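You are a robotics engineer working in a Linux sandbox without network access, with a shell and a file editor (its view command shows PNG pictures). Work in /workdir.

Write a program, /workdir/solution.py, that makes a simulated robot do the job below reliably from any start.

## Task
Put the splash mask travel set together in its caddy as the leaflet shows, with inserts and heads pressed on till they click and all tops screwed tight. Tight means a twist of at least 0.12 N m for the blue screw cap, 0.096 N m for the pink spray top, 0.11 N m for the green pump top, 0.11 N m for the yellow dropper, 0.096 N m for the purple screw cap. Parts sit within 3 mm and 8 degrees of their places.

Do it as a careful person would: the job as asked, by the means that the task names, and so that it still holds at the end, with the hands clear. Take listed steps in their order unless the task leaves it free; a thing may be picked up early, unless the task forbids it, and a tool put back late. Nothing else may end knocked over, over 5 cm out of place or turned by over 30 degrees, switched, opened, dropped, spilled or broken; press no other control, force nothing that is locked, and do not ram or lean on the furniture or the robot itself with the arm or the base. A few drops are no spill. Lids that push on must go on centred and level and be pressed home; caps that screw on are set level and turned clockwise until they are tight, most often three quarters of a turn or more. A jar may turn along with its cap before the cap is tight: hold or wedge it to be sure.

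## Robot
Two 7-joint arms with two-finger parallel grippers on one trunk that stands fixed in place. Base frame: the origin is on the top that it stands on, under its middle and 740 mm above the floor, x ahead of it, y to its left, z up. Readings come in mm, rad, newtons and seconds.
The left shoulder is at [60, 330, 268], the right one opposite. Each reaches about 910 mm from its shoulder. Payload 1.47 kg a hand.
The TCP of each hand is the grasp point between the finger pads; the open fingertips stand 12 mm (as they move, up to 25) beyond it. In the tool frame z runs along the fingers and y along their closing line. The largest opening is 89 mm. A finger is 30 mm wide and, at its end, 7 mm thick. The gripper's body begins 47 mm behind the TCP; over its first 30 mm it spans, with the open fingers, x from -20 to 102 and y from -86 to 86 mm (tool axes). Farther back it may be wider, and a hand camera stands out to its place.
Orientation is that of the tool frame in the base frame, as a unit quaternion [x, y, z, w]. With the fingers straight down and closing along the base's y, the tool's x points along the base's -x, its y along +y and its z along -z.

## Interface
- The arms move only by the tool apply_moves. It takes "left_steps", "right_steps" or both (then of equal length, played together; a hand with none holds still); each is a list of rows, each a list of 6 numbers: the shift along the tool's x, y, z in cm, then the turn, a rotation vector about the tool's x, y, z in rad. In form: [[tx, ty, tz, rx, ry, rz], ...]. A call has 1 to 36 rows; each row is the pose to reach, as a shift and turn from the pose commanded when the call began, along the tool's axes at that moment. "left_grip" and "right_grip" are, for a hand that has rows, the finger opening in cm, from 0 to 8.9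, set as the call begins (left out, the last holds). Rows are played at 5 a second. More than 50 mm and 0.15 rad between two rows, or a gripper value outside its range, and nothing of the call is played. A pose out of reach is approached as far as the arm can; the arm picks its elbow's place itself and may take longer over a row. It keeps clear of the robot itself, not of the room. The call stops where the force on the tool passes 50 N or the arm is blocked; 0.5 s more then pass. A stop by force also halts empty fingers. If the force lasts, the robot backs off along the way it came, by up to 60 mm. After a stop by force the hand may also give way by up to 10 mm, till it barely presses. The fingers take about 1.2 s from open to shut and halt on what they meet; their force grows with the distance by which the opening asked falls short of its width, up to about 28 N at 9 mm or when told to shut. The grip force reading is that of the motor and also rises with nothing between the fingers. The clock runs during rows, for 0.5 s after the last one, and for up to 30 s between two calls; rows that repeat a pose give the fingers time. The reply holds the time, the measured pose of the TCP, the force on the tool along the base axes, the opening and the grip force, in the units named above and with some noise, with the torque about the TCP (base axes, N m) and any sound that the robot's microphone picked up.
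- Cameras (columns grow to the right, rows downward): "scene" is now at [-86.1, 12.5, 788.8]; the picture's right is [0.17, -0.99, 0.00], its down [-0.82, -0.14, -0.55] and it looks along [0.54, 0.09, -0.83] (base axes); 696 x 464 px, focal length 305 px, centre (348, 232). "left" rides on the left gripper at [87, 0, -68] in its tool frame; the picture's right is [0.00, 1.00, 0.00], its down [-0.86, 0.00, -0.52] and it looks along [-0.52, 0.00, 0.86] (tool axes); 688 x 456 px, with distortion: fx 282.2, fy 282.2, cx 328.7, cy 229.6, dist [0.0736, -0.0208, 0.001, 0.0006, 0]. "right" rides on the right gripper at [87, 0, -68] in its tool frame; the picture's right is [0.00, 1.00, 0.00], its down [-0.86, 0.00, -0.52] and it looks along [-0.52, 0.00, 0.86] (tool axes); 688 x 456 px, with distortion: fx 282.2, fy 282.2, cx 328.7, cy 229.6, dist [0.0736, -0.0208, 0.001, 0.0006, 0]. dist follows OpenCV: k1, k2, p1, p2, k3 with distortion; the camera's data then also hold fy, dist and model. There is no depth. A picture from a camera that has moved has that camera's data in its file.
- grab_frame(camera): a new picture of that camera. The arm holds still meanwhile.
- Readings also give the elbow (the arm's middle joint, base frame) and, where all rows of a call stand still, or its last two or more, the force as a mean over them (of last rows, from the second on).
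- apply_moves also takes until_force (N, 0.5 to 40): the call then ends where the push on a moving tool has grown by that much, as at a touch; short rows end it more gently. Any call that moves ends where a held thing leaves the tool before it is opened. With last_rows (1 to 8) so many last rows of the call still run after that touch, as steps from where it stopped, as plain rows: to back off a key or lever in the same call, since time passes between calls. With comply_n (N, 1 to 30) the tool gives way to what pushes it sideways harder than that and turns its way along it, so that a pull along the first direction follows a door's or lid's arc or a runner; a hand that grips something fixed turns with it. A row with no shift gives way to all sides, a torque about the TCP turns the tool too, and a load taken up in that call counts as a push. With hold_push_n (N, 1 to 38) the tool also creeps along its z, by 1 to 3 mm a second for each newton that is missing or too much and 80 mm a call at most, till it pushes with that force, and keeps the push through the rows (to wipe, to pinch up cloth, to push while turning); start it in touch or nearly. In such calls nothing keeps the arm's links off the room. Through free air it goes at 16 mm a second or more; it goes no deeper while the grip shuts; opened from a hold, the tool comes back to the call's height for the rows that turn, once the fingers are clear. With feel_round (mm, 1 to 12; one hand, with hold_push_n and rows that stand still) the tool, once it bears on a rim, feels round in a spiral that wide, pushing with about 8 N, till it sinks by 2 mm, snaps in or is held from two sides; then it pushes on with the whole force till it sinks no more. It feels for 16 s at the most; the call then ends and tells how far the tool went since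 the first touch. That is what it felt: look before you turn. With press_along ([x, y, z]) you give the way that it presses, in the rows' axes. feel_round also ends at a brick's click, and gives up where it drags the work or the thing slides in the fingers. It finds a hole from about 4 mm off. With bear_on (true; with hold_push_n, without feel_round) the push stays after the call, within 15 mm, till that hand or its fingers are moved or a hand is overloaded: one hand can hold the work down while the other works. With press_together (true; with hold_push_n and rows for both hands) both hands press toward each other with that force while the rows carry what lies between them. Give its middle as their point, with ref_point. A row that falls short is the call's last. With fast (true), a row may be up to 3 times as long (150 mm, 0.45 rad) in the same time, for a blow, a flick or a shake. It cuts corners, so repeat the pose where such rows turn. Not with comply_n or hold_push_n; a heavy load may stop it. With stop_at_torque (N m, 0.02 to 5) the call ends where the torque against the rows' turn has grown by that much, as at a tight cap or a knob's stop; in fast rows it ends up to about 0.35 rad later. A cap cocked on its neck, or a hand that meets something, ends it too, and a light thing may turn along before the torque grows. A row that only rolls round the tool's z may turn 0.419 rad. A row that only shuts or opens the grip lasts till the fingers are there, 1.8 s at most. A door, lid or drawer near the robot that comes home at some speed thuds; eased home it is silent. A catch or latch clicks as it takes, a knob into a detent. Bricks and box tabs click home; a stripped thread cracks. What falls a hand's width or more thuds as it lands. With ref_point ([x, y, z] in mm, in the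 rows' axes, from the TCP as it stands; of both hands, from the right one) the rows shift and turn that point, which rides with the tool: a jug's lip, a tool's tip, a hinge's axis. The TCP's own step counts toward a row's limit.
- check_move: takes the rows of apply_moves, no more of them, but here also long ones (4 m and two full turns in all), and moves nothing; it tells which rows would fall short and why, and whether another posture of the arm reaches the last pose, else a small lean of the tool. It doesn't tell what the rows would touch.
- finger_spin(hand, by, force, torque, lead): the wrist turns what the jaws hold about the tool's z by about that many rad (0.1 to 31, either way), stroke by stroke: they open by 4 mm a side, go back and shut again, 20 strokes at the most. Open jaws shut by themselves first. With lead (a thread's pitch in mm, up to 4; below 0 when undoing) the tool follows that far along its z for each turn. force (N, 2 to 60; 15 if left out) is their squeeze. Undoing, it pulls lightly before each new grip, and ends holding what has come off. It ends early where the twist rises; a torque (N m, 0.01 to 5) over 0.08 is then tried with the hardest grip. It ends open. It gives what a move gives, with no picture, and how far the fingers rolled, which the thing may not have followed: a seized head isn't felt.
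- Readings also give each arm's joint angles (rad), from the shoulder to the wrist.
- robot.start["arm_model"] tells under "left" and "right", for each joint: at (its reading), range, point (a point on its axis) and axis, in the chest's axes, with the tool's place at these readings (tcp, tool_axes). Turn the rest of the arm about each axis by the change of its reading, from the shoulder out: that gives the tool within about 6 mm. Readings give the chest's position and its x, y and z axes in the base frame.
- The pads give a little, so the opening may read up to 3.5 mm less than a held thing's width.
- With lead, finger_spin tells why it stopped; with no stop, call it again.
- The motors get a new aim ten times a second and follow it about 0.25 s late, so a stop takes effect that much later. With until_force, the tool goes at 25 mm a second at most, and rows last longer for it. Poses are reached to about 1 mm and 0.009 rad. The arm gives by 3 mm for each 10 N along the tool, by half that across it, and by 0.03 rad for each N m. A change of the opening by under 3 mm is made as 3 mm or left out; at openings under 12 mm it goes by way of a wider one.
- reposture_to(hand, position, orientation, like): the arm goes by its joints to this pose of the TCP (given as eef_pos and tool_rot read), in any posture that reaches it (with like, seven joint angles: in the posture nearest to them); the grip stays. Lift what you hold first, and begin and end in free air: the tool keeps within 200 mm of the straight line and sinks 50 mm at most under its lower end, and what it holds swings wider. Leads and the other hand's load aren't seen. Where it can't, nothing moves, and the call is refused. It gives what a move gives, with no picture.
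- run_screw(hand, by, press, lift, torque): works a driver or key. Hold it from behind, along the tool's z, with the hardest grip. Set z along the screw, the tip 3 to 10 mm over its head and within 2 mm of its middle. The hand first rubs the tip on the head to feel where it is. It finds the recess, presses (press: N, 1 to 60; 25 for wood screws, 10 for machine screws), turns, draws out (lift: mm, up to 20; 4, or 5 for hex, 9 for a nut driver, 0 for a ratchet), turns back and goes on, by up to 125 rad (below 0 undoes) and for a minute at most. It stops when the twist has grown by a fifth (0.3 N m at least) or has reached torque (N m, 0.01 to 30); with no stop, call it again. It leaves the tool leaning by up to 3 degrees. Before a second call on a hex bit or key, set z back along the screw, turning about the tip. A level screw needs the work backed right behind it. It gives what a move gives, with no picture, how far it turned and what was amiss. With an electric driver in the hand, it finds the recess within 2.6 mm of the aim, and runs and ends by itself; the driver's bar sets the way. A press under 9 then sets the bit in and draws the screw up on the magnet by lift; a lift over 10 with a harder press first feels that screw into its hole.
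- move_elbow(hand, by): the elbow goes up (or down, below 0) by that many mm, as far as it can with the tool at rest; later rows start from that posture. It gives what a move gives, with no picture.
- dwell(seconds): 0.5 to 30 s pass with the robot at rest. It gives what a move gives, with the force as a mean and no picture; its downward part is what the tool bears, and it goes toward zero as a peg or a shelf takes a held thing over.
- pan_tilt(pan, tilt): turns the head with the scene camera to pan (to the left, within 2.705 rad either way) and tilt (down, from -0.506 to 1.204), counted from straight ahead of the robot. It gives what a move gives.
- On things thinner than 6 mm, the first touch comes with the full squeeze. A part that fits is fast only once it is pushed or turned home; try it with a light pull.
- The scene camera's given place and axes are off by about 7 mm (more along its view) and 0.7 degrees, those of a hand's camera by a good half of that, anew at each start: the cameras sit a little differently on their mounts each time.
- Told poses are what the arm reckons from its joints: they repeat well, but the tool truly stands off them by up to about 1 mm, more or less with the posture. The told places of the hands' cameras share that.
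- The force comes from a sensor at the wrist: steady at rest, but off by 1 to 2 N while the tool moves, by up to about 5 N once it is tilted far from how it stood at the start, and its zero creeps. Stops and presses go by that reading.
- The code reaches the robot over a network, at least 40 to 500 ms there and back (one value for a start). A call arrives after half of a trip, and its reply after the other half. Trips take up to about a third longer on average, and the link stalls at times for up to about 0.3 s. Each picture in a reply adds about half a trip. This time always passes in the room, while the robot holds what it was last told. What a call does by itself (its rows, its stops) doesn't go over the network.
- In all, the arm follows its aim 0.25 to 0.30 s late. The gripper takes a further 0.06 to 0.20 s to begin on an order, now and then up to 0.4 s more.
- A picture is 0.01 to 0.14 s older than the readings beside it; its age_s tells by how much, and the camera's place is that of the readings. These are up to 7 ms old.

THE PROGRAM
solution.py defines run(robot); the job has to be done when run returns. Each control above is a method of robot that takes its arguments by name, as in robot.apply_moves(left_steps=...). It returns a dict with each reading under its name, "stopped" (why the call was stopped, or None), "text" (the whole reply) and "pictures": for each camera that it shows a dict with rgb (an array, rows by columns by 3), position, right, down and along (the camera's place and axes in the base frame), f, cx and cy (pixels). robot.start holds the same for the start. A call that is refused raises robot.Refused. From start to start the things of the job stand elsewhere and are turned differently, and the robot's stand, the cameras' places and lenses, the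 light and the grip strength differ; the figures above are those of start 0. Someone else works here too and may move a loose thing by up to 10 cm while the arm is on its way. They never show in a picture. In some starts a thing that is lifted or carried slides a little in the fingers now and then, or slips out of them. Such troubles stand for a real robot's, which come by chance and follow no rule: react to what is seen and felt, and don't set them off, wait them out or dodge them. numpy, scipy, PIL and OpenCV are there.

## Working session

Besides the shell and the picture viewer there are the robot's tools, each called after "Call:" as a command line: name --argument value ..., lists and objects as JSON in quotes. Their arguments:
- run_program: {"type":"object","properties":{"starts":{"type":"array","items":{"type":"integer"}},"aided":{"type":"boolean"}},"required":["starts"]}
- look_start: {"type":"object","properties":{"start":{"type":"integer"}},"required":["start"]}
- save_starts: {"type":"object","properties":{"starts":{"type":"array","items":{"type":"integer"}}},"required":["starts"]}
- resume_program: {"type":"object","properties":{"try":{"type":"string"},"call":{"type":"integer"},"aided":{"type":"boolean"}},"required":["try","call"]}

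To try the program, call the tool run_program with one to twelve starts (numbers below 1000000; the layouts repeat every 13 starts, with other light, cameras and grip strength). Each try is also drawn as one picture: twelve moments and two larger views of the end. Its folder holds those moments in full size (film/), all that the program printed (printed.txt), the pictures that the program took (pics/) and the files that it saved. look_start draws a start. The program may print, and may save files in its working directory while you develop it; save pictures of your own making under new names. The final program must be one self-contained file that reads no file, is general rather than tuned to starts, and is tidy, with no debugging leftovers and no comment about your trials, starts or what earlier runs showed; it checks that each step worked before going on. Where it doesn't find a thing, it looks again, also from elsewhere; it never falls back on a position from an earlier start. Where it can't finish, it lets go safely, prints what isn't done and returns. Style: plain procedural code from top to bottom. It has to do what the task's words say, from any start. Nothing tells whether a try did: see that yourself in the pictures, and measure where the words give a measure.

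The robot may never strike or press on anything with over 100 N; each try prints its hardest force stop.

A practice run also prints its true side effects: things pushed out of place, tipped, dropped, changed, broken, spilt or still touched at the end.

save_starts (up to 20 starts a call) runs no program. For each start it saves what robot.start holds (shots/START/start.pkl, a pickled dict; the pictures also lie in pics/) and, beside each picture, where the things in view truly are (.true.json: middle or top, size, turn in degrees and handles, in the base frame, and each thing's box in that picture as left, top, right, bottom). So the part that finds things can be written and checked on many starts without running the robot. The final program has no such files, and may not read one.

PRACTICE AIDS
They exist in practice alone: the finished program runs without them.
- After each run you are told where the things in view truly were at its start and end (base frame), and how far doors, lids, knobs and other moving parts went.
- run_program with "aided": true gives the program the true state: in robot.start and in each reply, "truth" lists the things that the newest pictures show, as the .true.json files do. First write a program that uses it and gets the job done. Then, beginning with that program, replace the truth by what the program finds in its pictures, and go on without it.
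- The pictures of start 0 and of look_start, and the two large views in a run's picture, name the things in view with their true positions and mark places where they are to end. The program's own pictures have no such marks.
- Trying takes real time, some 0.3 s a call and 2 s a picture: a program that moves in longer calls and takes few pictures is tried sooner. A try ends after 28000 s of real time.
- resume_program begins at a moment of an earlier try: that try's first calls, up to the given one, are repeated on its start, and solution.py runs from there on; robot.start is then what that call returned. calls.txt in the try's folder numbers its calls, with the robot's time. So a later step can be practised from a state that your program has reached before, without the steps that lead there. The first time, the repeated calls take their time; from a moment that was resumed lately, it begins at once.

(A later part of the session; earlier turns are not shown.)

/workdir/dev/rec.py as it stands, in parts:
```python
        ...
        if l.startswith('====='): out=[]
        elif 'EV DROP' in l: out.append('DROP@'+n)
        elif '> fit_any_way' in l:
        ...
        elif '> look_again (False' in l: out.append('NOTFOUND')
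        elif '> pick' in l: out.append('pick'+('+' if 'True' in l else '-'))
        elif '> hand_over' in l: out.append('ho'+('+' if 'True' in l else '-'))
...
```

Call:
run_program --starts '[52,53,54,55,56,57]' --aided true

```text
start 52: the program ran to its end; ended at 1010 s after 671 calls; force stops 0; side effects: none; picture: runs/021_start52/film.png
truly, at the start (base frame, mm): blue travel bottle middle [503.0, -150.0, 54.0], turned 90.0 degrees; pink travel bottle middle [383.0, -280.0, 51.0], turned 90.0 degrees; green travel bottle middle [503.0, -220.0, 51.0], turned 90.0 degrees; yellow travel bottle middle [383.0, -140.0, 41.0], turned 90.0 degrees; purple travel bottle middle [383.0, -210.0, 41.0], turned 90.0 degrees; small funnel middle [341.0, 382.0, 69.0], turned 90.0 degrees; cream spatula middle [407.0, 382.0, 84.0], turned 90.0 degrees; blue flow reducer middle [405.0, 222.0, 64.0], turned 90.0 degrees; yellow dropper wiper middle [405.0, 274.0, 64.0], turned 90.0 degrees; purple ball insert middle [405.0, 326.0, 67.0], turned 90.0 degrees; blue screw cap middle [508.0, 210.0, 22.0], turned 90.0 degrees; pink spray top middle [341.0, 222.0, 60.0], turned 90.0 degrees; green pump top middle [341.0, 274.0, 58.0], turned 90.0 degrees; yellow dropper middle [341.0, 326.0, 73.0], turned 90.0 degrees; purple screw cap middle [508.0, 270.0, 25.0], turned 90.0 degrees; pink spray hood middle [508.0, 330.0, 21.0], turned 90.0 degrees
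truly, at the end (base frame, mm): blue travel bottle middle [412.0, -35.0, 62.0], turned 88.0 degrees; pink travel bottle middle [412.0, 27.0, 59.0], turned 89.0 degrees; green travel bottle middle [412.0, 89.0, 59.0], turned 89.0 degrees; yellow travel bottle middle [474.0, -35.0, 49.0], turned 88.0 degrees; purple travel bottle middle [474.0, 27.0, 49.0], turned -2.0 degrees; small funnel middle [474.0, 89.0, 45.0], turned 90.0 degrees; cream spatula middle [443.0, 130.0, 60.0], turned 0.0 degrees; blue screw cap middle [412.0, -35.0, 108.0], turned 32.0 degrees; pink spray top middle [412.0, 27.0, 84.0], turned 26.0 degrees; green pump top middle [412.0, 89.0, 82.0], turned 89.0 degrees; yellow dropper middle [474.0, -35.0, 78.0], turned 79.0 degrees; purple screw cap middle [474.0, 27.0, 85.0], turned 30.0 degrees; pink spray hood middle [412.0, 27.0, 120.0], turned -15.0 degrees; white pump head middle [419.0, 89.0, 123.0], turned 91.0 degrees; travel set board middle [433.0, 40.0, 32.0], turned 90.0 degrees; travel caddy middle [443.0, 40.0, 24.0], turned 90.0 degrees
The travel set is put together.

start 53: the program ran to its end; ended at 3618 s after 1628 calls; force stops 0; side effects: none; picture: runs/021_start53/film.png
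truly, at the start (base frame, mm): blue travel bottle middle [503.0, -250.0, 54.0], turned 90.0 degrees; pink travel bottle middle [383.0, -380.0, 51.0], turned 90.0 degrees; green travel bottle middle [503.0, -320.0, 51.0], turned 90.0 degrees; yellow travel bottle middle [383.0, -240.0, 41.0], turned 90.0 degrees; purple travel bottle middle [383.0, -310.0, 41.0], turned 90.0 degrees; small funnel middle [341.0, 282.0, 69.0], turned 90.0 degrees; cream spatula middle [407.0, 282.0, 84.0], turned 90.0 degrees; blue flow reducer middle [405.0, 122.0, 64.0], turned 90.0 degrees; yellow dropper wiper middle [405.0, 174.0, 64.0], turned 90.0 degrees; purple ball insert middle [405.0, 226.0, 67.0], turned 90.0 degrees; blue screw cap middle [508.0, 110.0, 22.0], turned 90.0 degrees; pink spray top middle [341.0, 122.0, 60.0], turned 90.0 degrees; green pump top middle [341.0, 174.0, 58.0], turned 90.0 degrees; yellow dropper middle [341.0, 226.0, 73.0], turned 90.0 degrees; purple screw cap middle [508.0, 170.0, 25.0], turned 90.0 degrees; pink spray hood middle [508.0, 230.0, 21.0], turned 90.0 degrees
truly, at the end (base frame, mm): blue travel bottle middle [412.0, -135.0, 62.0], turned 88.0 degrees; pink travel bottle middle [412.0, -73.0, 59.0], turned 88.0 degrees; green travel bottle middle [412.0, -11.0, 59.0], turned 89.0 degrees; yellow travel bottle middle [474.0, -135.0, 49.0], turned -92.0 degrees; purple travel bottle middle [474.0, -73.0, 49.0], turned 88.0 degrees; small funnel middle [474.0, -11.0, 45.0], turned 90.0 degrees; cream spatula middle [442.0, 30.0, 60.0], turned 180.0 degrees; blue flow reducer middle [432.0, -40.0, 48.0], turned 90.0 degrees; blue screw cap middle [412.0, -135.0, 108.0], turned 13.0 degrees; pink spray top middle [412.0,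 -73.0, 84.0], turned 22.0 degrees; green pump top middle [412.0, -11.0, 82.0], turned -146.0 degrees; yellow dropper middle [474.0, -135.0, 78.0], turned 166.0 degrees; purple screw cap middle [474.0, -73.0, 85.0], turned 23.0 degrees; pink spray hood middle [412.0, -73.0, 120.0], turned 99.0 degrees; white pump head middle [418.0, -11.0, 123.0], turned 90.0 degrees; travel caddy middle [443.0, -60.0, 24.0], turned 90.0 degrees
failed blue reducer
The travel set is put together.

start 54: the program ran to its end; ended at 3340 s after 1720 calls; force stops 0; side effects: none; picture: runs/021_start54/film.png
truly, at the start (base frame, mm): blue travel bottle middle [503.0, -150.0, 54.0], turned 90.0 degrees; pink travel bottle middle [383.0, -280.0, 51.0], turned 90.0 degrees; green travel bottle middle [503.0, -220.0, 51.0], turned 90.0 degrees; yellow travel bottle middle [383.0, -140.0, 41.0], turned 90.0 degrees; purple travel bottle middle [383.0, -210.0, 41.0], turned 90.0 degrees; small funnel middle [341.0, 382.0, 69.0], turned 90.0 degrees; cream spatula middle [407.0, 382.0, 84.0], turned 90.0 degrees; blue flow reducer middle [405.0, 222.0, 64.0], turned 90.0 degrees; yellow dropper wiper middle [405.0, 274.0, 64.0], turned 90.0 degrees; purple ball insert middle [405.0, 326.0, 67.0], turned 90.0 degrees; blue screw cap middle [508.0, 210.0, 22.0], turned 90.0 degrees; pink spray top middle [341.0, 222.0, 60.0], turned 90.0 degrees; green pump top middle [341.0, 274.0, 58.0], turned 90.0 degrees; yellow dropper middle [341.0, 326.0, 73.0], turned 90.0 degrees; purple screw cap middle [508.0, 270.0, 25.0], turned 90.0 degrees; pink spray hood middle [508.0, 330.0, 21.0], turned 90.0 degrees
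truly, at the end (base frame, mm): blue travel bottle middle [412.0, -35.0, 62.0], turned 88.0 degrees; pink travel bottle middle [412.0, 27.0, 59.0], turned 88.0 degrees; green travel bottle middle [412.0, 89.0, 59.0], turned -91.0 degrees; yellow travel bottle middle [474.0, -35.0, 49.0], turned 88.0 degrees; purple travel bottle middle [474.0, 27.0, 49.0], turned 88.0 degrees; small funnel middle [474.0, 89.0, 45.0], turned 90.0 degrees; cream spatula middle [444.0, 131.0, 60.0], turned 180.0 degrees; blue screw cap middle [412.0, -35.0, 108.0], turned 5.0 degrees; pink spray top middle [412.0, 27.0, 84.0], turned 26.0 degrees; green pump top middle [412.0, 89.0, 82.0], turned -28.0 degrees; yellow dropper middle [474.0, -35.0, 78.0], turned 82.0 degrees; purple screw cap middle [474.0, 27.0, 85.0], turned 25.0 degrees; pink spray hood middle [514.0, 320.0, 21.0], turned -77.0 degrees; white pump head middle [418.0, 89.0, 123.0], turned 90.0 degrees; travel set board middle [433.0, 40.0, 32.0], turned 90.0 degrees; travel caddy middle [443.0, 40.0, 24.0], turned 90.0 degrees
failed pink hood
The travel set is put together.

start 55: the program ran to its end; ended at 1703 s after 977 calls; force stops 0; side effects: none; picture: runs/021_start55/film.png
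truly, at the start (base frame, mm): blue travel bottle middle [503.0, -150.0, 54.0], turned 90.0 degrees; pink travel bottle middle [383.0, -280.0, 51.0], turned 90.0 degrees; green travel bottle middle [503.0, -220.0, 51.0], turned 90.0 degrees; yellow travel bottle middle [383.0, -140.0, 41.0], turned 90.0 degrees; purple travel bottle middle [383.0, -210.0, 41.0], turned 90.0 degrees; small funnel middle [341.0, 382.0, 69.0], turned 90.0 degrees; cream spatula middle [407.0, 382.0, 84.0], turned 90.0 degrees; blue flow reducer middle [405.0, 222.0, 64.0], turned 90.0 degrees; yellow dropper wiper middle [405.0, 274.0, 64.0], turned 90.0 degrees; purple ball insert middle [405.0, 326.0, 67.0], turned 90.0 degrees; blue screw cap middle [508.0, 210.0, 22.0], turned 90.0 degrees; pink spray top middle [341.0, 222.0, 60.0], turned 90.0 degrees; green pump top middle [341.0, 274.0, 58.0], turned 90.0 degrees; yellow dropper middle [341.0, 326.0, 73.0], turned 90.0 degrees; purple screw cap middle [508.0, 270.0, 25.0], turned 90.0 degrees; pink spray hood middle [508.0, 330.0, 21.0], turned 90.0 degrees
truly, at the end (base frame, mm): blue travel bottle middle [412.0, -35.0, 62.0], turned 88.0 degrees; pink travel bottle middle [412.0, 27.0, 59.0], turned 89.0 degrees; green travel bottle middle [412.0, 89.0, 59.0], turned 89.0 degrees; yellow travel bottle middle [474.0, -35.0, 49.0], turned 178.0 degrees; purple travel bottle middle [474.0, 27.0, 49.0], turned 88.0 degrees; small funnel middle [474.0, 89.0, 45.0], turned 90.0 degrees; cream spatula middle [443.0, 132.0, 60.0], turned 0.0 degrees; blue screw cap middle [412.0, -35.0, 108.0], turned 176.0 degrees; pink spray top middle [412.0, 27.0, 84.0], turned 27.0 degrees; green pump top middle [412.0, 89.0, 82.0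], turned -29.0 degrees; yellow dropper middle [474.0, -35.0, 78.0], turned 82.0 degrees; purple screw cap middle [474.0, 27.0, 85.0], turned 29.0 degrees; pink spray hood middle [412.0, 27.0, 120.0], turned 90.0 degrees; white pump head middle [459.0, 123.0, 47.0], turned 19.0 degrees; travel set board middle [433.0, 40.0, 32.0], turned 90.0 degrees; travel caddy middle [443.0, 40.0, 24.0], turned 90.0 degrees
failed white pump head
The travel set is put together.

start 56: the program ran to its end; ended at 1259 s after 666 calls; force stops 0; side effects: none; picture: runs/021_start56/film.png
truly, at the start (base frame, mm): blue travel bottle middle [503.0, -150.0, 54.0], turned 90.0 degrees; pink travel bottle middle [383.0, -280.0, 51.0], turned 90.0 degrees; green travel bottle middle [503.0, -220.0, 51.0], turned 90.0 degrees; yellow travel bottle middle [383.0, -140.0, 41.0], turned 90.0 degrees; purple travel bottle middle [383.0, -210.0, 41.0], turned 90.0 degrees; small funnel middle [341.0, 382.0, 69.0], turned 90.0 degrees; cream spatula middle [407.0, 382.0, 84.0], turned 90.0 degrees; blue flow reducer middle [405.0, 222.0, 64.0], turned 90.0 degrees; yellow dropper wiper middle [405.0, 274.0, 64.0], turned 90.0 degrees; purple ball insert middle [405.0, 326.0, 67.0], turned 90.0 degrees; blue screw cap middle [508.0, 210.0, 22.0], turned 90.0 degrees; pink spray top middle [341.0, 222.0, 60.0], turned 90.0 degrees; green pump top middle [341.0, 274.0, 58.0], turned 90.0 degrees; yellow dropper middle [341.0, 326.0, 73.0], turned 90.0 degrees; purple screw cap middle [508.0, 270.0, 25.0], turned 90.0 degrees; pink spray hood middle [508.0, 330.0, 21.0], turned 90.0 degrees
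truly, at the end (base frame, mm): blue travel bottle middle [413.0, -35.0, 62.0], turned 88.0 degrees; pink travel bottle middle [413.0, 27.0, 59.0], turned 88.0 degrees; green travel bottle middle [413.0, 89.0, 59.0], turned 89.0 degrees; yellow travel bottle middle [475.0, -35.0, 49.0], turned -2.0 degrees; purple travel bottle middle [475.0, 27.0, 49.0], turned 88.0 degrees; small funnel middle [474.0, 89.0, 45.0], turned 90.0 degrees; cream spatula middle [444.0, 131.0, 60.0], turned 180.0 degrees; blue screw cap middle [413.0, -35.0, 108.0], turned 16.0 degrees; pink spray top middle [413.0, 27.0, 84.0], turned 10.0 degrees; green pump top middle [413.0, 89.0, 82.0], turned 91.0 degrees; yellow dropper middle [475.0, -35.0, 78.0], turned -48.0 degrees; purple screw cap middle [475.0, 27.0, 85.0], turned 29.0 degrees; pink spray hood middle [413.0, 27.0, 120.0], turned 80.0 degrees; white pump head middle [419.0, 89.0, 123.0], turned 90.0 degrees; travel set board middle [433.0, 40.0, 32.0], turned 90.0 degrees; travel caddy middle [444.0, 40.0, 24.0], turned 90.0 degrees
The travel set is put together.

start 57: the program ran to its end; ended at 2928 s after 1529 calls; force stops 0; side effects: none; picture: runs/021_start57/film.png
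truly, at the start (base frame, mm): blue travel bottle middle [503.0, -150.0, 54.0], turned 90.0 degrees; pink travel bottle middle [383.0, -280.0, 51.0], turned 90.0 degrees; green travel bottle middle [503.0, -220.0, 51.0], turned 90.0 degrees; yellow travel bottle middle [383.0, -140.0, 41.0], turned 90.0 degrees; purple travel bottle middle [383.0, -210.0, 41.0], turned 90.0 degrees; small funnel middle [341.0, 382.0, 69.0], turned 90.0 degrees; cream spatula middle [407.0, 382.0, 84.0], turned 90.0 degrees; blue flow reducer middle [405.0, 222.0, 64.0], turned 90.0 degrees; yellow dropper wiper middle [405.0, 274.0, 64.0], turned 90.0 degrees; purple ball insert middle [405.0, 326.0, 67.0], turned 90.0 degrees; blue screw cap middle [508.0, 210.0, 22.0], turned 90.0 degrees; pink spray top middle [341.0, 222.0, 60.0], turned 90.0 degrees; green pump top middle [341.0, 274.0, 58.0], turned 90.0 degrees; yellow dropper middle [341.0, 326.0, 73.0], turned 90.0 degrees; purple screw cap middle [508.0, 270.0, 25.0], turned 90.0 degrees; pink spray hood middle [508.0, 330.0, 21.0], turned 90.0 degrees
truly, at the end (base frame, mm): blue travel bottle middle [412.0, -35.0, 62.0], turned 89.0 degrees; pink travel bottle middle [412.0, 27.0, 59.0], turned 89.0 degrees; green travel bottle middle [412.0, 89.0, 59.0], turned 90.0 degrees; yellow travel bottle middle [474.0, -35.0, 49.0], turned 89.0 degrees; purple travel bottle middle [474.0, 27.0, 49.0], turned 178.0 degrees; small funnel middle [474.0, 89.0, 45.0], turned 91.0 degrees; cream spatula middle [442.0, 131.0, 60.0], turned 180.0 degrees; blue screw cap middle [412.0, -35.0, 108.0], turned 18.0 degrees; pink spray top middle [412.0, 27.0, 84.0], turned -169.0 degrees; green pump top middle [412.0, 89.0, 82.0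], turned -167.0 degrees; yellow dropper middle [474.0, -35.0, 78.0], turned 84.0 degrees; purple screw cap middle [474.0, 27.0, 85.0], turned -72.0 degrees; pink spray hood middle [412.0, 27.0, 120.0], turned 89.0 degrees; white pump head middle [419.0, 88.0, 123.0], turned 89.0 degrees; travel set board middle [433.0, 40.0, 32.0], turned 90.0 degrees; travel caddy middle [443.0, 40.0, 24.0], turned 90.0 degrees
The travel set is put together.
```

```bash
cd /workdir; sed -i "s/elif 'EV DROP' in l: out.append('DROP@'+n)/elif 'EV DROP' in l: out.append('DROP@'+n)\n        elif '> choose_grip' in l and '> close_on' not in l: g=re.search(r\"'(fit|pass|move)'\",l); use=g[1][0] if g else 'N'/; s/out.append('pick'+/out.append(use+'pick'+/" dev/rec.py; python3 dev/rec.py 021 | cut -c1-420; grep -h "DROP shift" runs/021*/log.txt | cut -c9-70; grep -c leant runs/021*/log.txt
```

```text
52 green bottle True ([411, 89, 59], 0) | fpick+ FIT+
52 pink bottle True ([413, 27, 59], 0) | fpick+ FIT+
52 blue bottle True ([413, -35, 62], 0) | fpick+ FIT+
52 purple bottle True ([475, 27, 49], 0) | fpick+ DROP@109 FIT- fit149(0.69 481,-96,25 t91 e1 T90) ppick+ ho+ FIT+
52 yellow bottle True ([475, -35, 49], 0) | fpick+ FIT+
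52 purple ball insert True ([475, 26, 85], 0) | fpick+ FIT+
52 yellow wiper True ([474, -35, 82], 0) | fpick+ FIT+
52 blue reducer True ([412, -36, 108], 0) | fpick+ FIT+
52 green pump top True ([412, 89, 82], 0) | fpick+ FIT+
52 pink spray top True ([412, 27, 84], 0) | fpick+ FIT+
52 purple screw cap True ([474, 27, 85], 0) | fpick+ FIT+
52 yellow dropper True ([474, -35, 78], 0) | fpick+ FIT+
52 blue screw cap True ([412, -35, 108], 0) | fpick- fit492(0.85 464,288,21 t1 e1 T0) fpick+ FIT+
52 white pump head True None | fpick+ FIT+
52 pink hood True ([412, 27, 120], 0) | fpick+ FIT- fit592(0.73 478,229,20 t89 e2 T90) ppick+ ho+ FIT+
52 spatula True ([443, 130, 60], 0) | fpick+ FIT+
52 funnel True ([474, 89, 45], 0) | fpick+ FIT+
53 green bottle True ([412, -11, 59], 0) | fpick- fit97(0.33 454,-240,49 t1 e2 T0) fit105(0.36 454,-241,50 t1 e1 T0) fit113(0.51 455,-242,49 t2 e1 T0) fit121(0.50 455,-241,51 t0 e0 T0) fit129(0.06 208,-121,24 t20 e276 T0) fpick+ FIT+
53 pink bottle True ([412, -73, 59], 0) | fpick- fit208(0.49 337,-312,51 t0 e1 T0) fit216(0.49 337,-312,51 t0 e1 T0) fit224(0.46 337,-312,51 t1 e1 T0) fit234(0.18 182,63,45 t119 e407 T0) fit242(0.17 182,62,45 t119 e406 T0) fpick+ FIT+
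53 blue bottle True ([411, -136, 62], 0) | fpick- fit322(0.43 443,-197,52 t1 e2 T0) fit330(0.42 443,-197,51 t1 e2 T0) fit340(0.12 180,30,55 t80 e349 T0) fit348(0.16 179,29,46 t116 e349 T0) fit356(0.18 180,30,43 t121 e349 T0) fpick+ FIT+
53 purple bottle True ([474, -73, 49], 0) | fpick- fit436(0.48 336,-255,40 t1 e2 T0) fit444(0.41 337,-254,38 t1 e3 T0) fit454(0.14 209,59,19 t72 e341 T0) fit462(0.04 336,26,157 t13 e306 T0) fit472(0.11 379,-152,125 t49 e140 T0) fpick+ FIT+
53 yellow bottle True ([473, -135, 49], 0) | fpick- fit534(0.55 337,-162,41 t1 e0 T0) fit542(0.54 337,-162,40 t1 e0 T0) fit550(0.56 337,-163,41 t0 e0 T0) fpick+ FIT+
53 purple ball insert True ([474, -74, 85], 0) | fpick+ FIT+
53 yellow wiper True ([474, -135, 82], 0) | fpick+ FIT+
53 blue reducer False ([432, -40, 48], 0) | fpick+ DROP@632 FIT- fit672(0.68 430,-39,48 t4 e1 T0) fpick- fit719(0.67 431,-40,48 t1 e1 T0) fpick- fit766(0.66 431,-40,48 t6 e1 T0) fpick- fit813(0.66 431,-40,48 t2 e1 T0) fpick- fit860(0.65 431,-40,48 t3 e1 T0) mpick- fit907(0.66 431,-40,48 t8 e1 T0) fpick- fit954(0.65 431,-40,48 t3 e1 T0) mpick-
53 green pump top True ([412, -11, 82], 0) | fpick+ DROP@976 FIT- fit1016(0.75 347,68,39 t135 e1 T136) mpick+ fit1072(0.81 457,199,37 t131 e1 T133) mpick+ fit1128(0.81 458,198,36 t128 e2 T130) mpick+ fit1184(0.85 469,198,33 t125 e2 T126) ppick+ ho+ FIT+
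53 pink spray top True ([412, -73, 84], 0) | fpick+ FIT+
53 purple screw cap True ([474, -73, 85], 0) | fpick+ FIT+
53 yellow dropper True ([474, -135, 78], 0) | fpick+ DROP@1304 FIT- fit1344(0.77 503,169,23 t90 e2 T90) ppick+ ho+ FIT+
53 blue screw cap True ([412, -135, 108], 0) | fpick+ FIT+
53 white pump head True None | fpick- fit1490(0.77 546,199,16 t2) fpick+ FIT+
53 pink hood True ([412, -73, 120], 0) | fpick- fit1569(0.92 496,164,21 t1 e1 T0) fpick+ FIT+
53 spatula True ([442, 30, 60], 0) | fpick+ FIT+
53 funnel True ([474, -11, 45], 0) | fpick+ FIT+
54 green bottle True ([411, 90, 59], 0) | fpick+ DROP@53 FIT- fit93(0.74 415,-108,25 t90 e0 T90) ppick+ ho+ FIT+
54 pink bottle True ([412, 27, 59], 0) | fpick+ DROP@144 FIT- fit184(0.70 442,-139,25 t91 e0 T90) mpick+ fit240(0.72 501,-260,25 t91 e1 T90) ppick+ ho+ FIT+
54 blue bottle True ([413, -35, 62], 0) | fpick+ FIT+
54 purple bottle True ([475, 26, 49], 0) | fpick+ FIT+
54 yellow bottle True ([475, -35, 49], 0) | fpick+ FIT+
54 purple ball insert True ([475, 27, 85], 0) | fpick+ DROP@350 FIT- fit390(0.73 458,261,17 t92 e1 T90) mpick+ fit447(0.76 461,180,17 t88 e1 T90) mpick+ fit504(0.62 459,178,16 t173 e2 T90) ppick- fit555(0.70 463,176,18 t87 e2 T90) mpick+ fit611(0.69 463,179,18 t85 e2 T90) mpick- fit662(0.88 546,143,18 t91 e1 T90) ppick+ LEANT@674 LEANT@675 ho+ FIT+
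54 yellow wiper True ([474, -35, 82], 0) | fpick+ FIT+
54 blue reducer True ([412, -34, 108], 0) | fpick+ FIT+
54 green pump top True ([412, 89, 82], 0) | fpick+ DROP@755 FIT- fit795(0.80 262,170,31 t120 e2 T123) ppick+ ho+ FIT+
54 pink spray top True ([412, 27, 84], 0) | fpick+ FIT+
54 purple screw cap True ([474, 27, 85], 0) | fpick+ FIT+
54 yellow dropper True ([474, -35, 78], 0) | fpick+ FIT+
54 blue screw cap True ([412, -35, 108], 0) | fpick+ FIT+
54 white pump head True None | fpick- fit1058(0.74 560,366,16 t2) fpick+ FIT+
54 pink hood False ([514, 321, 21], 180) | fpick+ DROP@1091 FIT- fit1131(0.69 466,288,19 t171 e2 T180) ppick+ ho- fit1196(0.71 512,321,19 t172 e1 T180) ppick+ REFUSED@1215 ho- fit1262(0.67 513,321,18 t176 e2 T180) ppick+ ho- fit1327(0.65 512,320,18 t177 e2 T180) ppick+ ho- fit1392(0.64 513,320,18 t174 e3 T180) ppick+ ho- fit1457(0.65 513,319,23 t166 e3 T180) ppick+ ho- fit1522(0.58 513,320,17 t179 e3 T180) ppick+ REF
54 spatula True ([444, 131, 60], 0) | fpick+ DROP@1564 FIT- fit1604(0.74 445,214,42 t34 e1 T34) mpick+ fit1661(0.71 549,318,26 t67 e1 T67) ppick+ ho+ FIT+
54 funnel True ([474, 89, 45], 0) | fpick+ FIT+
55 green bottle True ([411, 89, 59], 0) | fpick+ FIT+
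55 pink bottle True ([412, 27, 59], 0) | fpick- fit118(0.74 331,-233,50 t1 e1 T0) fpick+ FIT+
55 blue bottle True ([412, -35, 62], 0) | fpick+ FIT+
55 purple bottle True ([474, 28, 49], 0) | fpick- fit217(0.66 320,-230,41 t1 e1 T0) fpick+ FIT+
55 yellow bottle True ([475, -36, 49], 0) | fpick+ DROP@250 FIT- fit290(0.54 477,-111,24 t90 e1 T90) fit298(0.71 477,-111,25 t90 e1 T90) mpick+ fit354(0.56 381,-258,25 t90 e0 T90) ppick+ ho+ FIT+
55 purple ball insert True ([475, 28, 85], 0) | fpick+ FIT+
55 yellow wiper True ([474, -35, 82], 0) | fpick+ DROP@431 FIT- fit471(0.59 446,66,50 t88 e2 T90) ppick+ ho+ FIT+
55 blue reducer True ([412, -34, 108], 0) | fpick+ FIT+
55 green pump top True ([412, 89, 82], 0) | fpick+ FIT+
55 pink spray top True ([412, 27, 84], 0) | fpick+ FIT+
55 purple screw cap True ([474, 27, 85], 0) | fpick+ FIT+
55 yellow dropper True ([474, -35, 78], 0) | fpick+ FIT+
55 blue screw cap True ([412, -35, 108], 0) | fpick- fit714(0.81 469,232,21 t1 e1 T0) fpick+ FIT+
55 white pump head False None | fpick+ DROP@770 FIT- fit810(0.30 497,0,36 t13) fit818(0.29 493,-59,23 t82) fit826(0.30 410,-62,12 t49) fit834(0.19 495,2,139 t21) fit888(0.29 498,-1,36 t8) fit896(0.28 494,-59,31 t75) fit904(0.30 409,-62,13 t47) fit912(0.20 441,-63,25 t20)
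55 pink hood True ([412, 27, 120], 0) | fpick+ FIT+
55 spatula True ([443, 132, 60], 0) | fpick+ FIT+
55 funnel True ([474, 89, 45], 0) | fpick+ FIT+
56 green bottle True ([413, 89, 59], 0) | fpick+ FIT+
56 pink bottle True ([413, 27, 59], 0) | fpick+ FIT+
56 blue bottle True ([412, -36, 62], 0) | fpick+ FIT+
56 purple bottle True ([475, 27, 49], 0) | fpick+ FIT+
56 yellow bottle True ([475, -34, 49], 0) | fpick+ DROP@131 FIT- fit171(0.49 473,-24,54 t64 e1 T63) fit179(0.45 473,-24,55 t64 e1 T63) fit187(0.41 473,-24,54 t64 e1 T63) fit195(0.42 473,-24,55 t63 e1 T63) ppick+ ho+ FIT+
56 purple ball insert True ([475, 27, 85], 0) | fpick+ FIT+
56 yellow wiper True ([474, -35, 82], 0) | fpick+ FIT+
56 blue reducer True ([412, -35, 108], 0) | fpick+ FIT+
56 green pump top True ([412, 89, 82], 0) | fpick+ FIT+
56 pink spray top True ([413, 27, 84], 0) | fpick+ FIT+
56 purple screw cap True ([475, 27, 85], 0) | fpick+ FIT+
56 yellow dropper True ([475, -35, 78], 0) | fpick+ FIT+
56 blue screw cap True ([413, -35, 108], 0) | fpick+ FIT+
56 white pump head True ([419, 89, 123], 0) | fpick- fit528(0.78 513,294,16 t2 e1 T0) fpick+ FIT+
56 pink hood True ([413, 27, 120], 0) | fpick- fit606(0.89 467,367,21 t1 e2 T0) fpick+ FIT+
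56 spatula True ([444, 131, 60], 1) | fpick+ FIT+
56 funnel True ([474, 89, 45], 0) | fpick+ FIT+
57 green bottle True ([412, 89, 59], 0) | fpick+ FIT+
57 pink bottle True ([412, 27, 59], 0) | fpick+ FIT+
57 blue bottle True ([412, -36, 62], 0) | fpick+ FIT+
57 purple bottle True ([474, 28, 49], 0) | fpick+ DROP@111 FIT- fit151(0.81 473,-192,25 t91 e1 T90) ppick+ ho+ FIT+
57 yellow bottle True ([474, -35, 49], 0) | fpick- fit247(0.54 444,-112,41 t0 e0 T0) fit255(0.56 444,-113,41 t0 e1 T0) fpick- fit302(0.63 355,-133,40 t1 e1 T0) fpick+ FIT+
57 purple ball insert True ([475, 27, 85], 0) | fpick+ DROP@337 FIT- fit377(0.75 456,93,51 t0 e2 T0) fpick+ FIT+
57 yellow wiper True ([473, -36, 82], 0) | fpick+ DROP@418 FIT- fit458(0.73 432,179,10 t3 e6 T180) mpick+ fit514(0.91 481,303,10 t7 e5 T180) fpick- fit564(0.93 481,302,16 t178 e2 T180) ppick- fit614(0.87 481,302,9 t2 e7 T180) fpick- fit661(0.94 481,302,16 t177 e2 T180) ppick+ ho+ FIT+
57 blue reducer True ([413, -36, 108], 0) | fpick+ FIT+
57 green pump top True ([412, 89, 82], 0) | fpick+ DROP@739 FIT- fit779(0.63 350,145,22 t88 e1 T88) ppick+ ho+ FIT+
57 pink spray top True ([412, 27, 84], 0) | fpick+ DROP@841 FIT- fit881(0.71 299,44,21 t89 e2 T90) ppick- fit932(0.69 297,50,21 t88 e2 T90) ppick+ ho+ FIT+
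57 purple screw cap True ([474, 27, 85], 0) | fpick+ DROP@994 FIT- fit1034(0.87 509,308,24 t179 e1 T180) mpick+ fit1090(0.87 502,282,25 t179 e2 T180) ppick+ ho+ FIT+
57 yellow dropper True ([474, -35, 78], 0) | fpick+ FIT+
57 blue screw cap True ([412, -35, 108], 0) | fpick+ FIT+
57 white pump head True None | fpick- fit1256(0.76 468,402,16 t2) mpick+ fit1312(0.81 510,245,16 t2) fpick+ FIT+
57 pink hood True ([412, 27, 120], 0) | fpick- fit1390(0.89 484,404,21 t1 e2 T0) fpick+ FIT+
57 spatula True ([442, 131, 60], 180) | fpick+ DROP@1423 FIT- fit1463(0.62 476,244,10 t90 e2 T90) ppick+ ho+ FIT+
57 funnel True ([474, 89, 45], 0) | fpick+ FIT+
shift blue screw cap [464.61 290.17   8.  ] gap 12.59780437576
shift green bottle [ 455.15 -241.68    8.  ] gap 12.3818748630
shift pink bottle [ 336.96 -312.55    8.  ] gap 9.252644069929
shift blue bottle [ 443.38 -197.75    8.  ] gap 10.23748234664
shift purple bottle [ 337.49 -256.33    8.  ] gap 9.3375097386
shift white pump head [545.83 200.12   8.  ] gap 22.6563358940
shift pink hood [495.81 165.27   8.  ] gap 49.94948171782343
shift white pump head [560.37 365.69   8.  ] gap 39.3126842256
shift pink bottle [ 331.64 -234.81    8.  ] gap 15.43663819301
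shift purple bottle [ 320.07 -230.38    8.  ] gap 32.061553331
shift blue screw cap [468.52 233.77   8.  ] gap 16.54950566647
shift white pump head [514.51 294.     8.  ] gap 17.8061826592
shift pink hood [466.35 368.07   8.  ] gap 14.52160588649716
shift yellow bottle [ 444.58 -112.59    8.  ] gap 27.630282588
shift white pump head [469.29 401.05   8.  ] gap 14.7174697557
shift pink hood [484.75 403.57   8.  ] gap 34.35065108507461
runs/021_start52/log.txt:0
runs/021_start53/log.txt:0
runs/021_start54/log.txt:2
runs/021_start55/log.txt:0
runs/021_start56/log.txt:0
runs/021_start57/log.txt:0
```

```bash
cd /workdir && cat dev/f.sh; bash dev/f.sh 021_start54 668 678 200 | cut -c1-260; echo ------; bash dev/f.sh 021_start54 1141 1156 170
```

```text
#!/bin/bash
# f.sh run a b
awk -v a=$2 -v b=$3 '/^[0-9]+ /{n=$1+0} n>=a&&n<=b' /workdir/runs/$1/log.txt | grep -v "^[0-9]* PIC\|  J \|off aim" | sed -E "s/array//g; s/np.float64//g; s/ +/ /g; s/ ex [^ ]+//; s/ Tz [^ ]+//; s/cpu[0-9.]+//; s/\{'until_force': 8\}/uf/; s/(\.[0-9][0-9])[0-9]+/\1/g; s/\[\"the commanded pose now lies on the row's line, as far along as the tool got\"\]/STOP/" | cut -c1-${4:-170}; echo
 > match 0.62 [544.76 140.85 18.08] [-41.61 84.15 44.81]
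 > locate (np.True_, ([546.82, 143.12, 20.13]), ([-35.65, 80.65, 49.6 ]), 'true', ([547.0, 144.0, 17.0], -35.0, 90)) 
669 1271.4 appl l [545.5, 117.5, 53.2] yaw-125.1 F [-0.6, 1.4, -0.3] op 26.8 j1 0.86 {'left_grip': (2.63)} 
670 1273.1 appl l [542.8, 119.4, 41.2] yaw-125.1 F [1.2, -0.6, 5.8] op 26.8 j1 0.86 uf 
 > advance 6.2 
671 1274.2 appl l [542.1, 120.1, 41.8] yaw-125.1 F [0.3, -0.3, 3.6] op 26.8 j1 0.86 
672 1275.9 appl l [540.9, 121.4, 38.8] yaw-125.2 F [-0.9, 1.0, -0.7] op 12.8 j1 0.86 {'left_grip': 0.0} 
 held purple ball insert [21.09 -0.73 24.87] tilt 88 yaw -30.0
 > close_on (([ 2.96, 0.79, -16.5 ]), ([ 15., 90., -180.]), (12.4), 'pass') 
673 1277.6 appl l [579.2, 78.1, 176.2] yaw-125.2 F [-0.7, 1.3, -1.3] op 12.8 j1 0.77 
 > pick ('purple ball insert', True) 
674 1279.3 appl l [579.0, 78.1, 272.1] yaw-125.2 F [-0.6, 0.7, -0.7] op 12.8 j1 0.63 ['the left upper arm leant on something, up to 20 N']
675 1281.2 appl l [430.2, 20.7, 269.2] yaw-125.3 F [-0.2, 1.3, -0.8] op 12.8 j1 1.12 ['the left upper arm leant on something, up to 21 N']
676 1286.1 repo l [430.1, 20.2, 269.9] yaw-269.8 F [0.3, 0.8, -1.1] op 12.8 j1 1.07 
EV SLID 676 1286.1 purple ball insert (([21.09, -0.73, 24.87]), 88) -> [18.53 -0.8 24.16] tilt 50 at [431. -10. 266.] op 12.8
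 > choose_take (([0. , 0. , 1.5]), ([-150., 180., 0.]), 18, 'fit') 
677 1289.8 repo r [420.3, -63.4, 377.6] yaw-249.2 F [-0.6, 1.6, -0.5] op 88.9 j1 1.05 

------
1141 2191.5 appl l [467.2, 287.0, 185.1] yaw-179.7 F [-0.2, 1.3, -0.7] op 23.1 j1 1.06 
 > pick ('pink hood', True) 
1142 2193.0 appl l [467.1, 286.2, 270.1] yaw-179.7 F [-0.3, 1.0, -0.5] op 23.1 j1 1.05 
1143 2195.3 appl l [429.4, 19.6, 270.1] yaw-179.7 F [-0.5, 1.3, -0.2] op 23.1 j1 1.26 
1144 2198.4 repo l [429.4, 20.3, 269.7] yaw-180.0 F [0.5, 1.4, -0.7] op 23.1 j1 0.99 
EV SLID 1144 2198.4 pink spray hood (([-0.19, -1.28, 30.01]), 177) -> [ 2.7 0.6 28.3] tilt 90 at [430. -8. 267.] op 23.1
 > choose_take (([ 0., 0., 10.]), ([ 60., 180., 0.]), 22.8, 'fit') 
1145 2202.5 repo r [469.3, -128.0, 268.8] yaw-359.8 F [-0.5, 1.1, -1.2] op 88.9 j1 0.78 
1147 2204.6 appl r [429.4, -128.3, 269.7] yaw-0.0 F [-0.7, 1.3, -0.9] op 88.9 j1 0.83 
 > match 0.19 [429.4 7.46 269.7 ] [ 80.93 46.72 -46.72]
 > locate (np.False_, ([429.4 , -10.04, 269.7 ]), ([ 80.93, 46.72, -46.72]), 'true', ([430.0, -8.0, 267.0], -2.0, 91)) 
1148 2205.7 appl r [429.5, -128.2, 269.7] yaw-0.1 F [-0.6, 1.2, -1.0] op 88.9 j1 0.83 {'right_grip': 8.9} 
1149 2207.2 appl r [429.3, -228.2, 270.1] yaw-0.1 F [-0.6, 1.2, -1.1] op 88.4 j1 0.63 
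1150 2210.4 repo r [400.2, -399.9, 280.9] yaw-179.9 F [-0.8, 0.9, -1.2] op 88.9 j1 0.73 
1151 2213.5 repo l [430.1, 0.0, 270.4] yaw-180.2 F [-0.5, 1.7, -0.6] op 23.1 j1 1.27 
EV MOVED 1151 2213.5 pink spray hood [430.0, -8.0, 267.0] -> [431. 1. 239.] yaw -62.0 tilt 178 L [430.1, 0.0, 270.4] R [400.0, -399.9, 280.6]
 > hand_over ('left', False) 
1152 2216.2 appl l [512.9, 319.5, 184.6] yaw-180.1 F [-0.6, 1.3, -0.9] op 23.1 j1 0.87 
EV MOVED 1152 2216.2 pink spray hood [431.0, 1.0, 239.0] -> [513. 320. 154.] yaw -62.0 tilt 178 L [512.9, 319.5, 184.6] R [400.0, -399.9, 280.6]
1153 2217.3 appl l [513.2, 319.6, 184.8] yaw-180.1 F [-0.5, 1.1, -0.6] op 23.1 j1 0.87 
1154 2224.1 appl l [513.3, 319.4, 51.7] yaw-180.2 F [-0.9, 1.7, -0.4] op 22.9 j1 0.79 uf STOP
EV MOVED 1154 2224.1 pink spray hood [514.0, 321.0, 154.0] -> [513. 321. 21.] yaw -62.0 tilt 179 L [513.3, 319.4, 51.7] R [400.0, -399.9, 280.6]
1155 2225.5 appl l [513.7, 319.5, 51.5] yaw-180.2 F [-0.9, 1.6, -0.2] op 22.9 j1 0.79 uf STOP
 > advance 18.5 
1156 2227.3 appl l [513.7, 319.5, 51.4] yaw-180.2 F [-0.7, 1.5, -0.8] op 30.8 j1 0.79 {'left_grip': (3.09)} 
```

```bash
cd /workdir && bash dev/f.sh 021_start53 672 681 170; awk '/===== blue reducer/{f=1} /===== green pump/{f=0} f' runs/021_start53/log.txt | grep -E "choose_grip" | cut -c1-150 | uniq | tail -7
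```

```text
 > fit_any_way ((0.68), ([430.94, -39.04, 48.45]), 'tilt 4', 'axis', ([ 0.06, -0.05, 1. ]), 'true', ([432.0, -39.0, 48.0], 89.0, 0)) 
 > look_again (np.True_, (([430.94, -39.04, 48. ]), 0)) 
 > choose_grip ((([0. , 0. , 1.5]), ([ 30., 180., 0.]), 23.2, 'fit'), 'lean 0', 'room -6.6') 
673 1669.3 repo l [434.3, 47.9, 166.7] yaw-272.4 F [1.2, -1.4, -0.5] op 88.7 j1 0.83 
 > match 0.96 [430.94 -39.04 48. ] [0. 0. 0.]
 > locate (np.True_, ([431.36, -39.15, 48. ]), ([0., 0., 0.]), 'true', ([432.0, -39.0, 48.0], 89.0, 0)) 
 > choose_grip ((([0. , 0. , 1.5]), ([ 90., 180., 0.]), 23.2, 'fit'), 'lean 0', 'room -5.8') 
675 1671.7 repo l [431.5, -39.3, 167.7] yaw-270.0 F [1.2, -1.4, -0.1] op 88.7 j1 1.13 
676 1673.7 appl l [431.7, -38.8, 167.2] yaw-270.0 F [1.3, -1.4, -0.4] op 37.1 j1 1.13 {'left_grip': 3.72} 
677 1677.5 appl l [431.9, -39.3, 112.2] yaw-270.0 F [1.4, -1.4, 0.6] op 37.1 j1 1.10 uf STOP
678 1679.0 appl l [431.9, -39.8, 112.2] yaw-270.0 F [1.5, -1.5, 0.5] op 37.1 j1 1.09 uf STOP
 > advance 23.2 
 > close_on None 
679 1680.5 appl l [431.4, -38.9, 167.3] yaw-270.0 F [1.3, -1.8, -0.4] op 37.1 j1 1.09 
 > pick ('blue reducer', False) 
680 1682.0 appl l [431.1, -38.8, 240.2] yaw-270.0 F [1.3, -1.5, -0.5] op 37.1 j1 1.08 
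681 1684.5 repo l [400.0, 400.5, 280.3] yaw-180.0 F [1.3, -1.4, -0.2] op 37.1 j1 0.74 

  > choose_grip ((array([0. , 0. , 1.5]), array([-90., 180.,   0.]), 23.2, 'fit'), 'lean 0', 'room -3.9') cpu0.1
  > choose_grip ((array([ 4.84,  8.75, -2.  ]), array([-119.,  180.,    0.]), np.float64(23.1), 'move'), 'lean 0', 'room -4.5') cpu0.1
  > choose_grip ((array([10., -0., -2.]), array([180., 180.,   0.]), np.float64(23.2), 'move'), 'lean 0', 'room -4.1') cpu0.1
  > choose_grip ((array([0. , 0. , 1.5]), array([120., 180.,   0.]), 23.2, 'fit'), 'lean 0', 'room -4.4') cpu0.1
  > choose_grip ((array([0. , 0. , 1.5]), array([ 90., 180.,   0.]), 23.2, 'fit'), 'lean 0', 'room -4.1') cpu0.1
  > choose_grip ((array([ 5.98, -8.01, -2.  ]), array([-53., 180.,   0.]), np.float64(23.2), 'move'), 'lean 0', 'room -4.6') cpu0.1
  > choose_grip ((array([ 5.98, -8.01, -2.  ]), array([-53., 180.,   0.]), np.float64(23.2), 'move'), 'lean 0', 'room -3.7') cpu0.1
```

```bash
cd /workdir; ls; wc -l src/*.py; cat build.sh
```

```text
__pycache__
build.sh
dev
pics
runs
shots
solution.py
src
start0
  119 src/a_head.py
  397 src/b_vision.py
  189 src/c_motion.py
  523 src/d_job.py
   88 src/z_dev.py
 1316 total
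#!/bin/bash
# usage: build.sh [extra files]  (dev build adds src/z_dev.py)
cd /workdir; : > solution.py
for f in src/a_head.py src/b_vision.py src/c_motion.py src/d_job.py "$@"; do [ -s solution.py ] && printf '\n\n' >> solution.py; cat $f >> solution.py; done
python3 -m py_compile solution.py && wc -l solution.py
```

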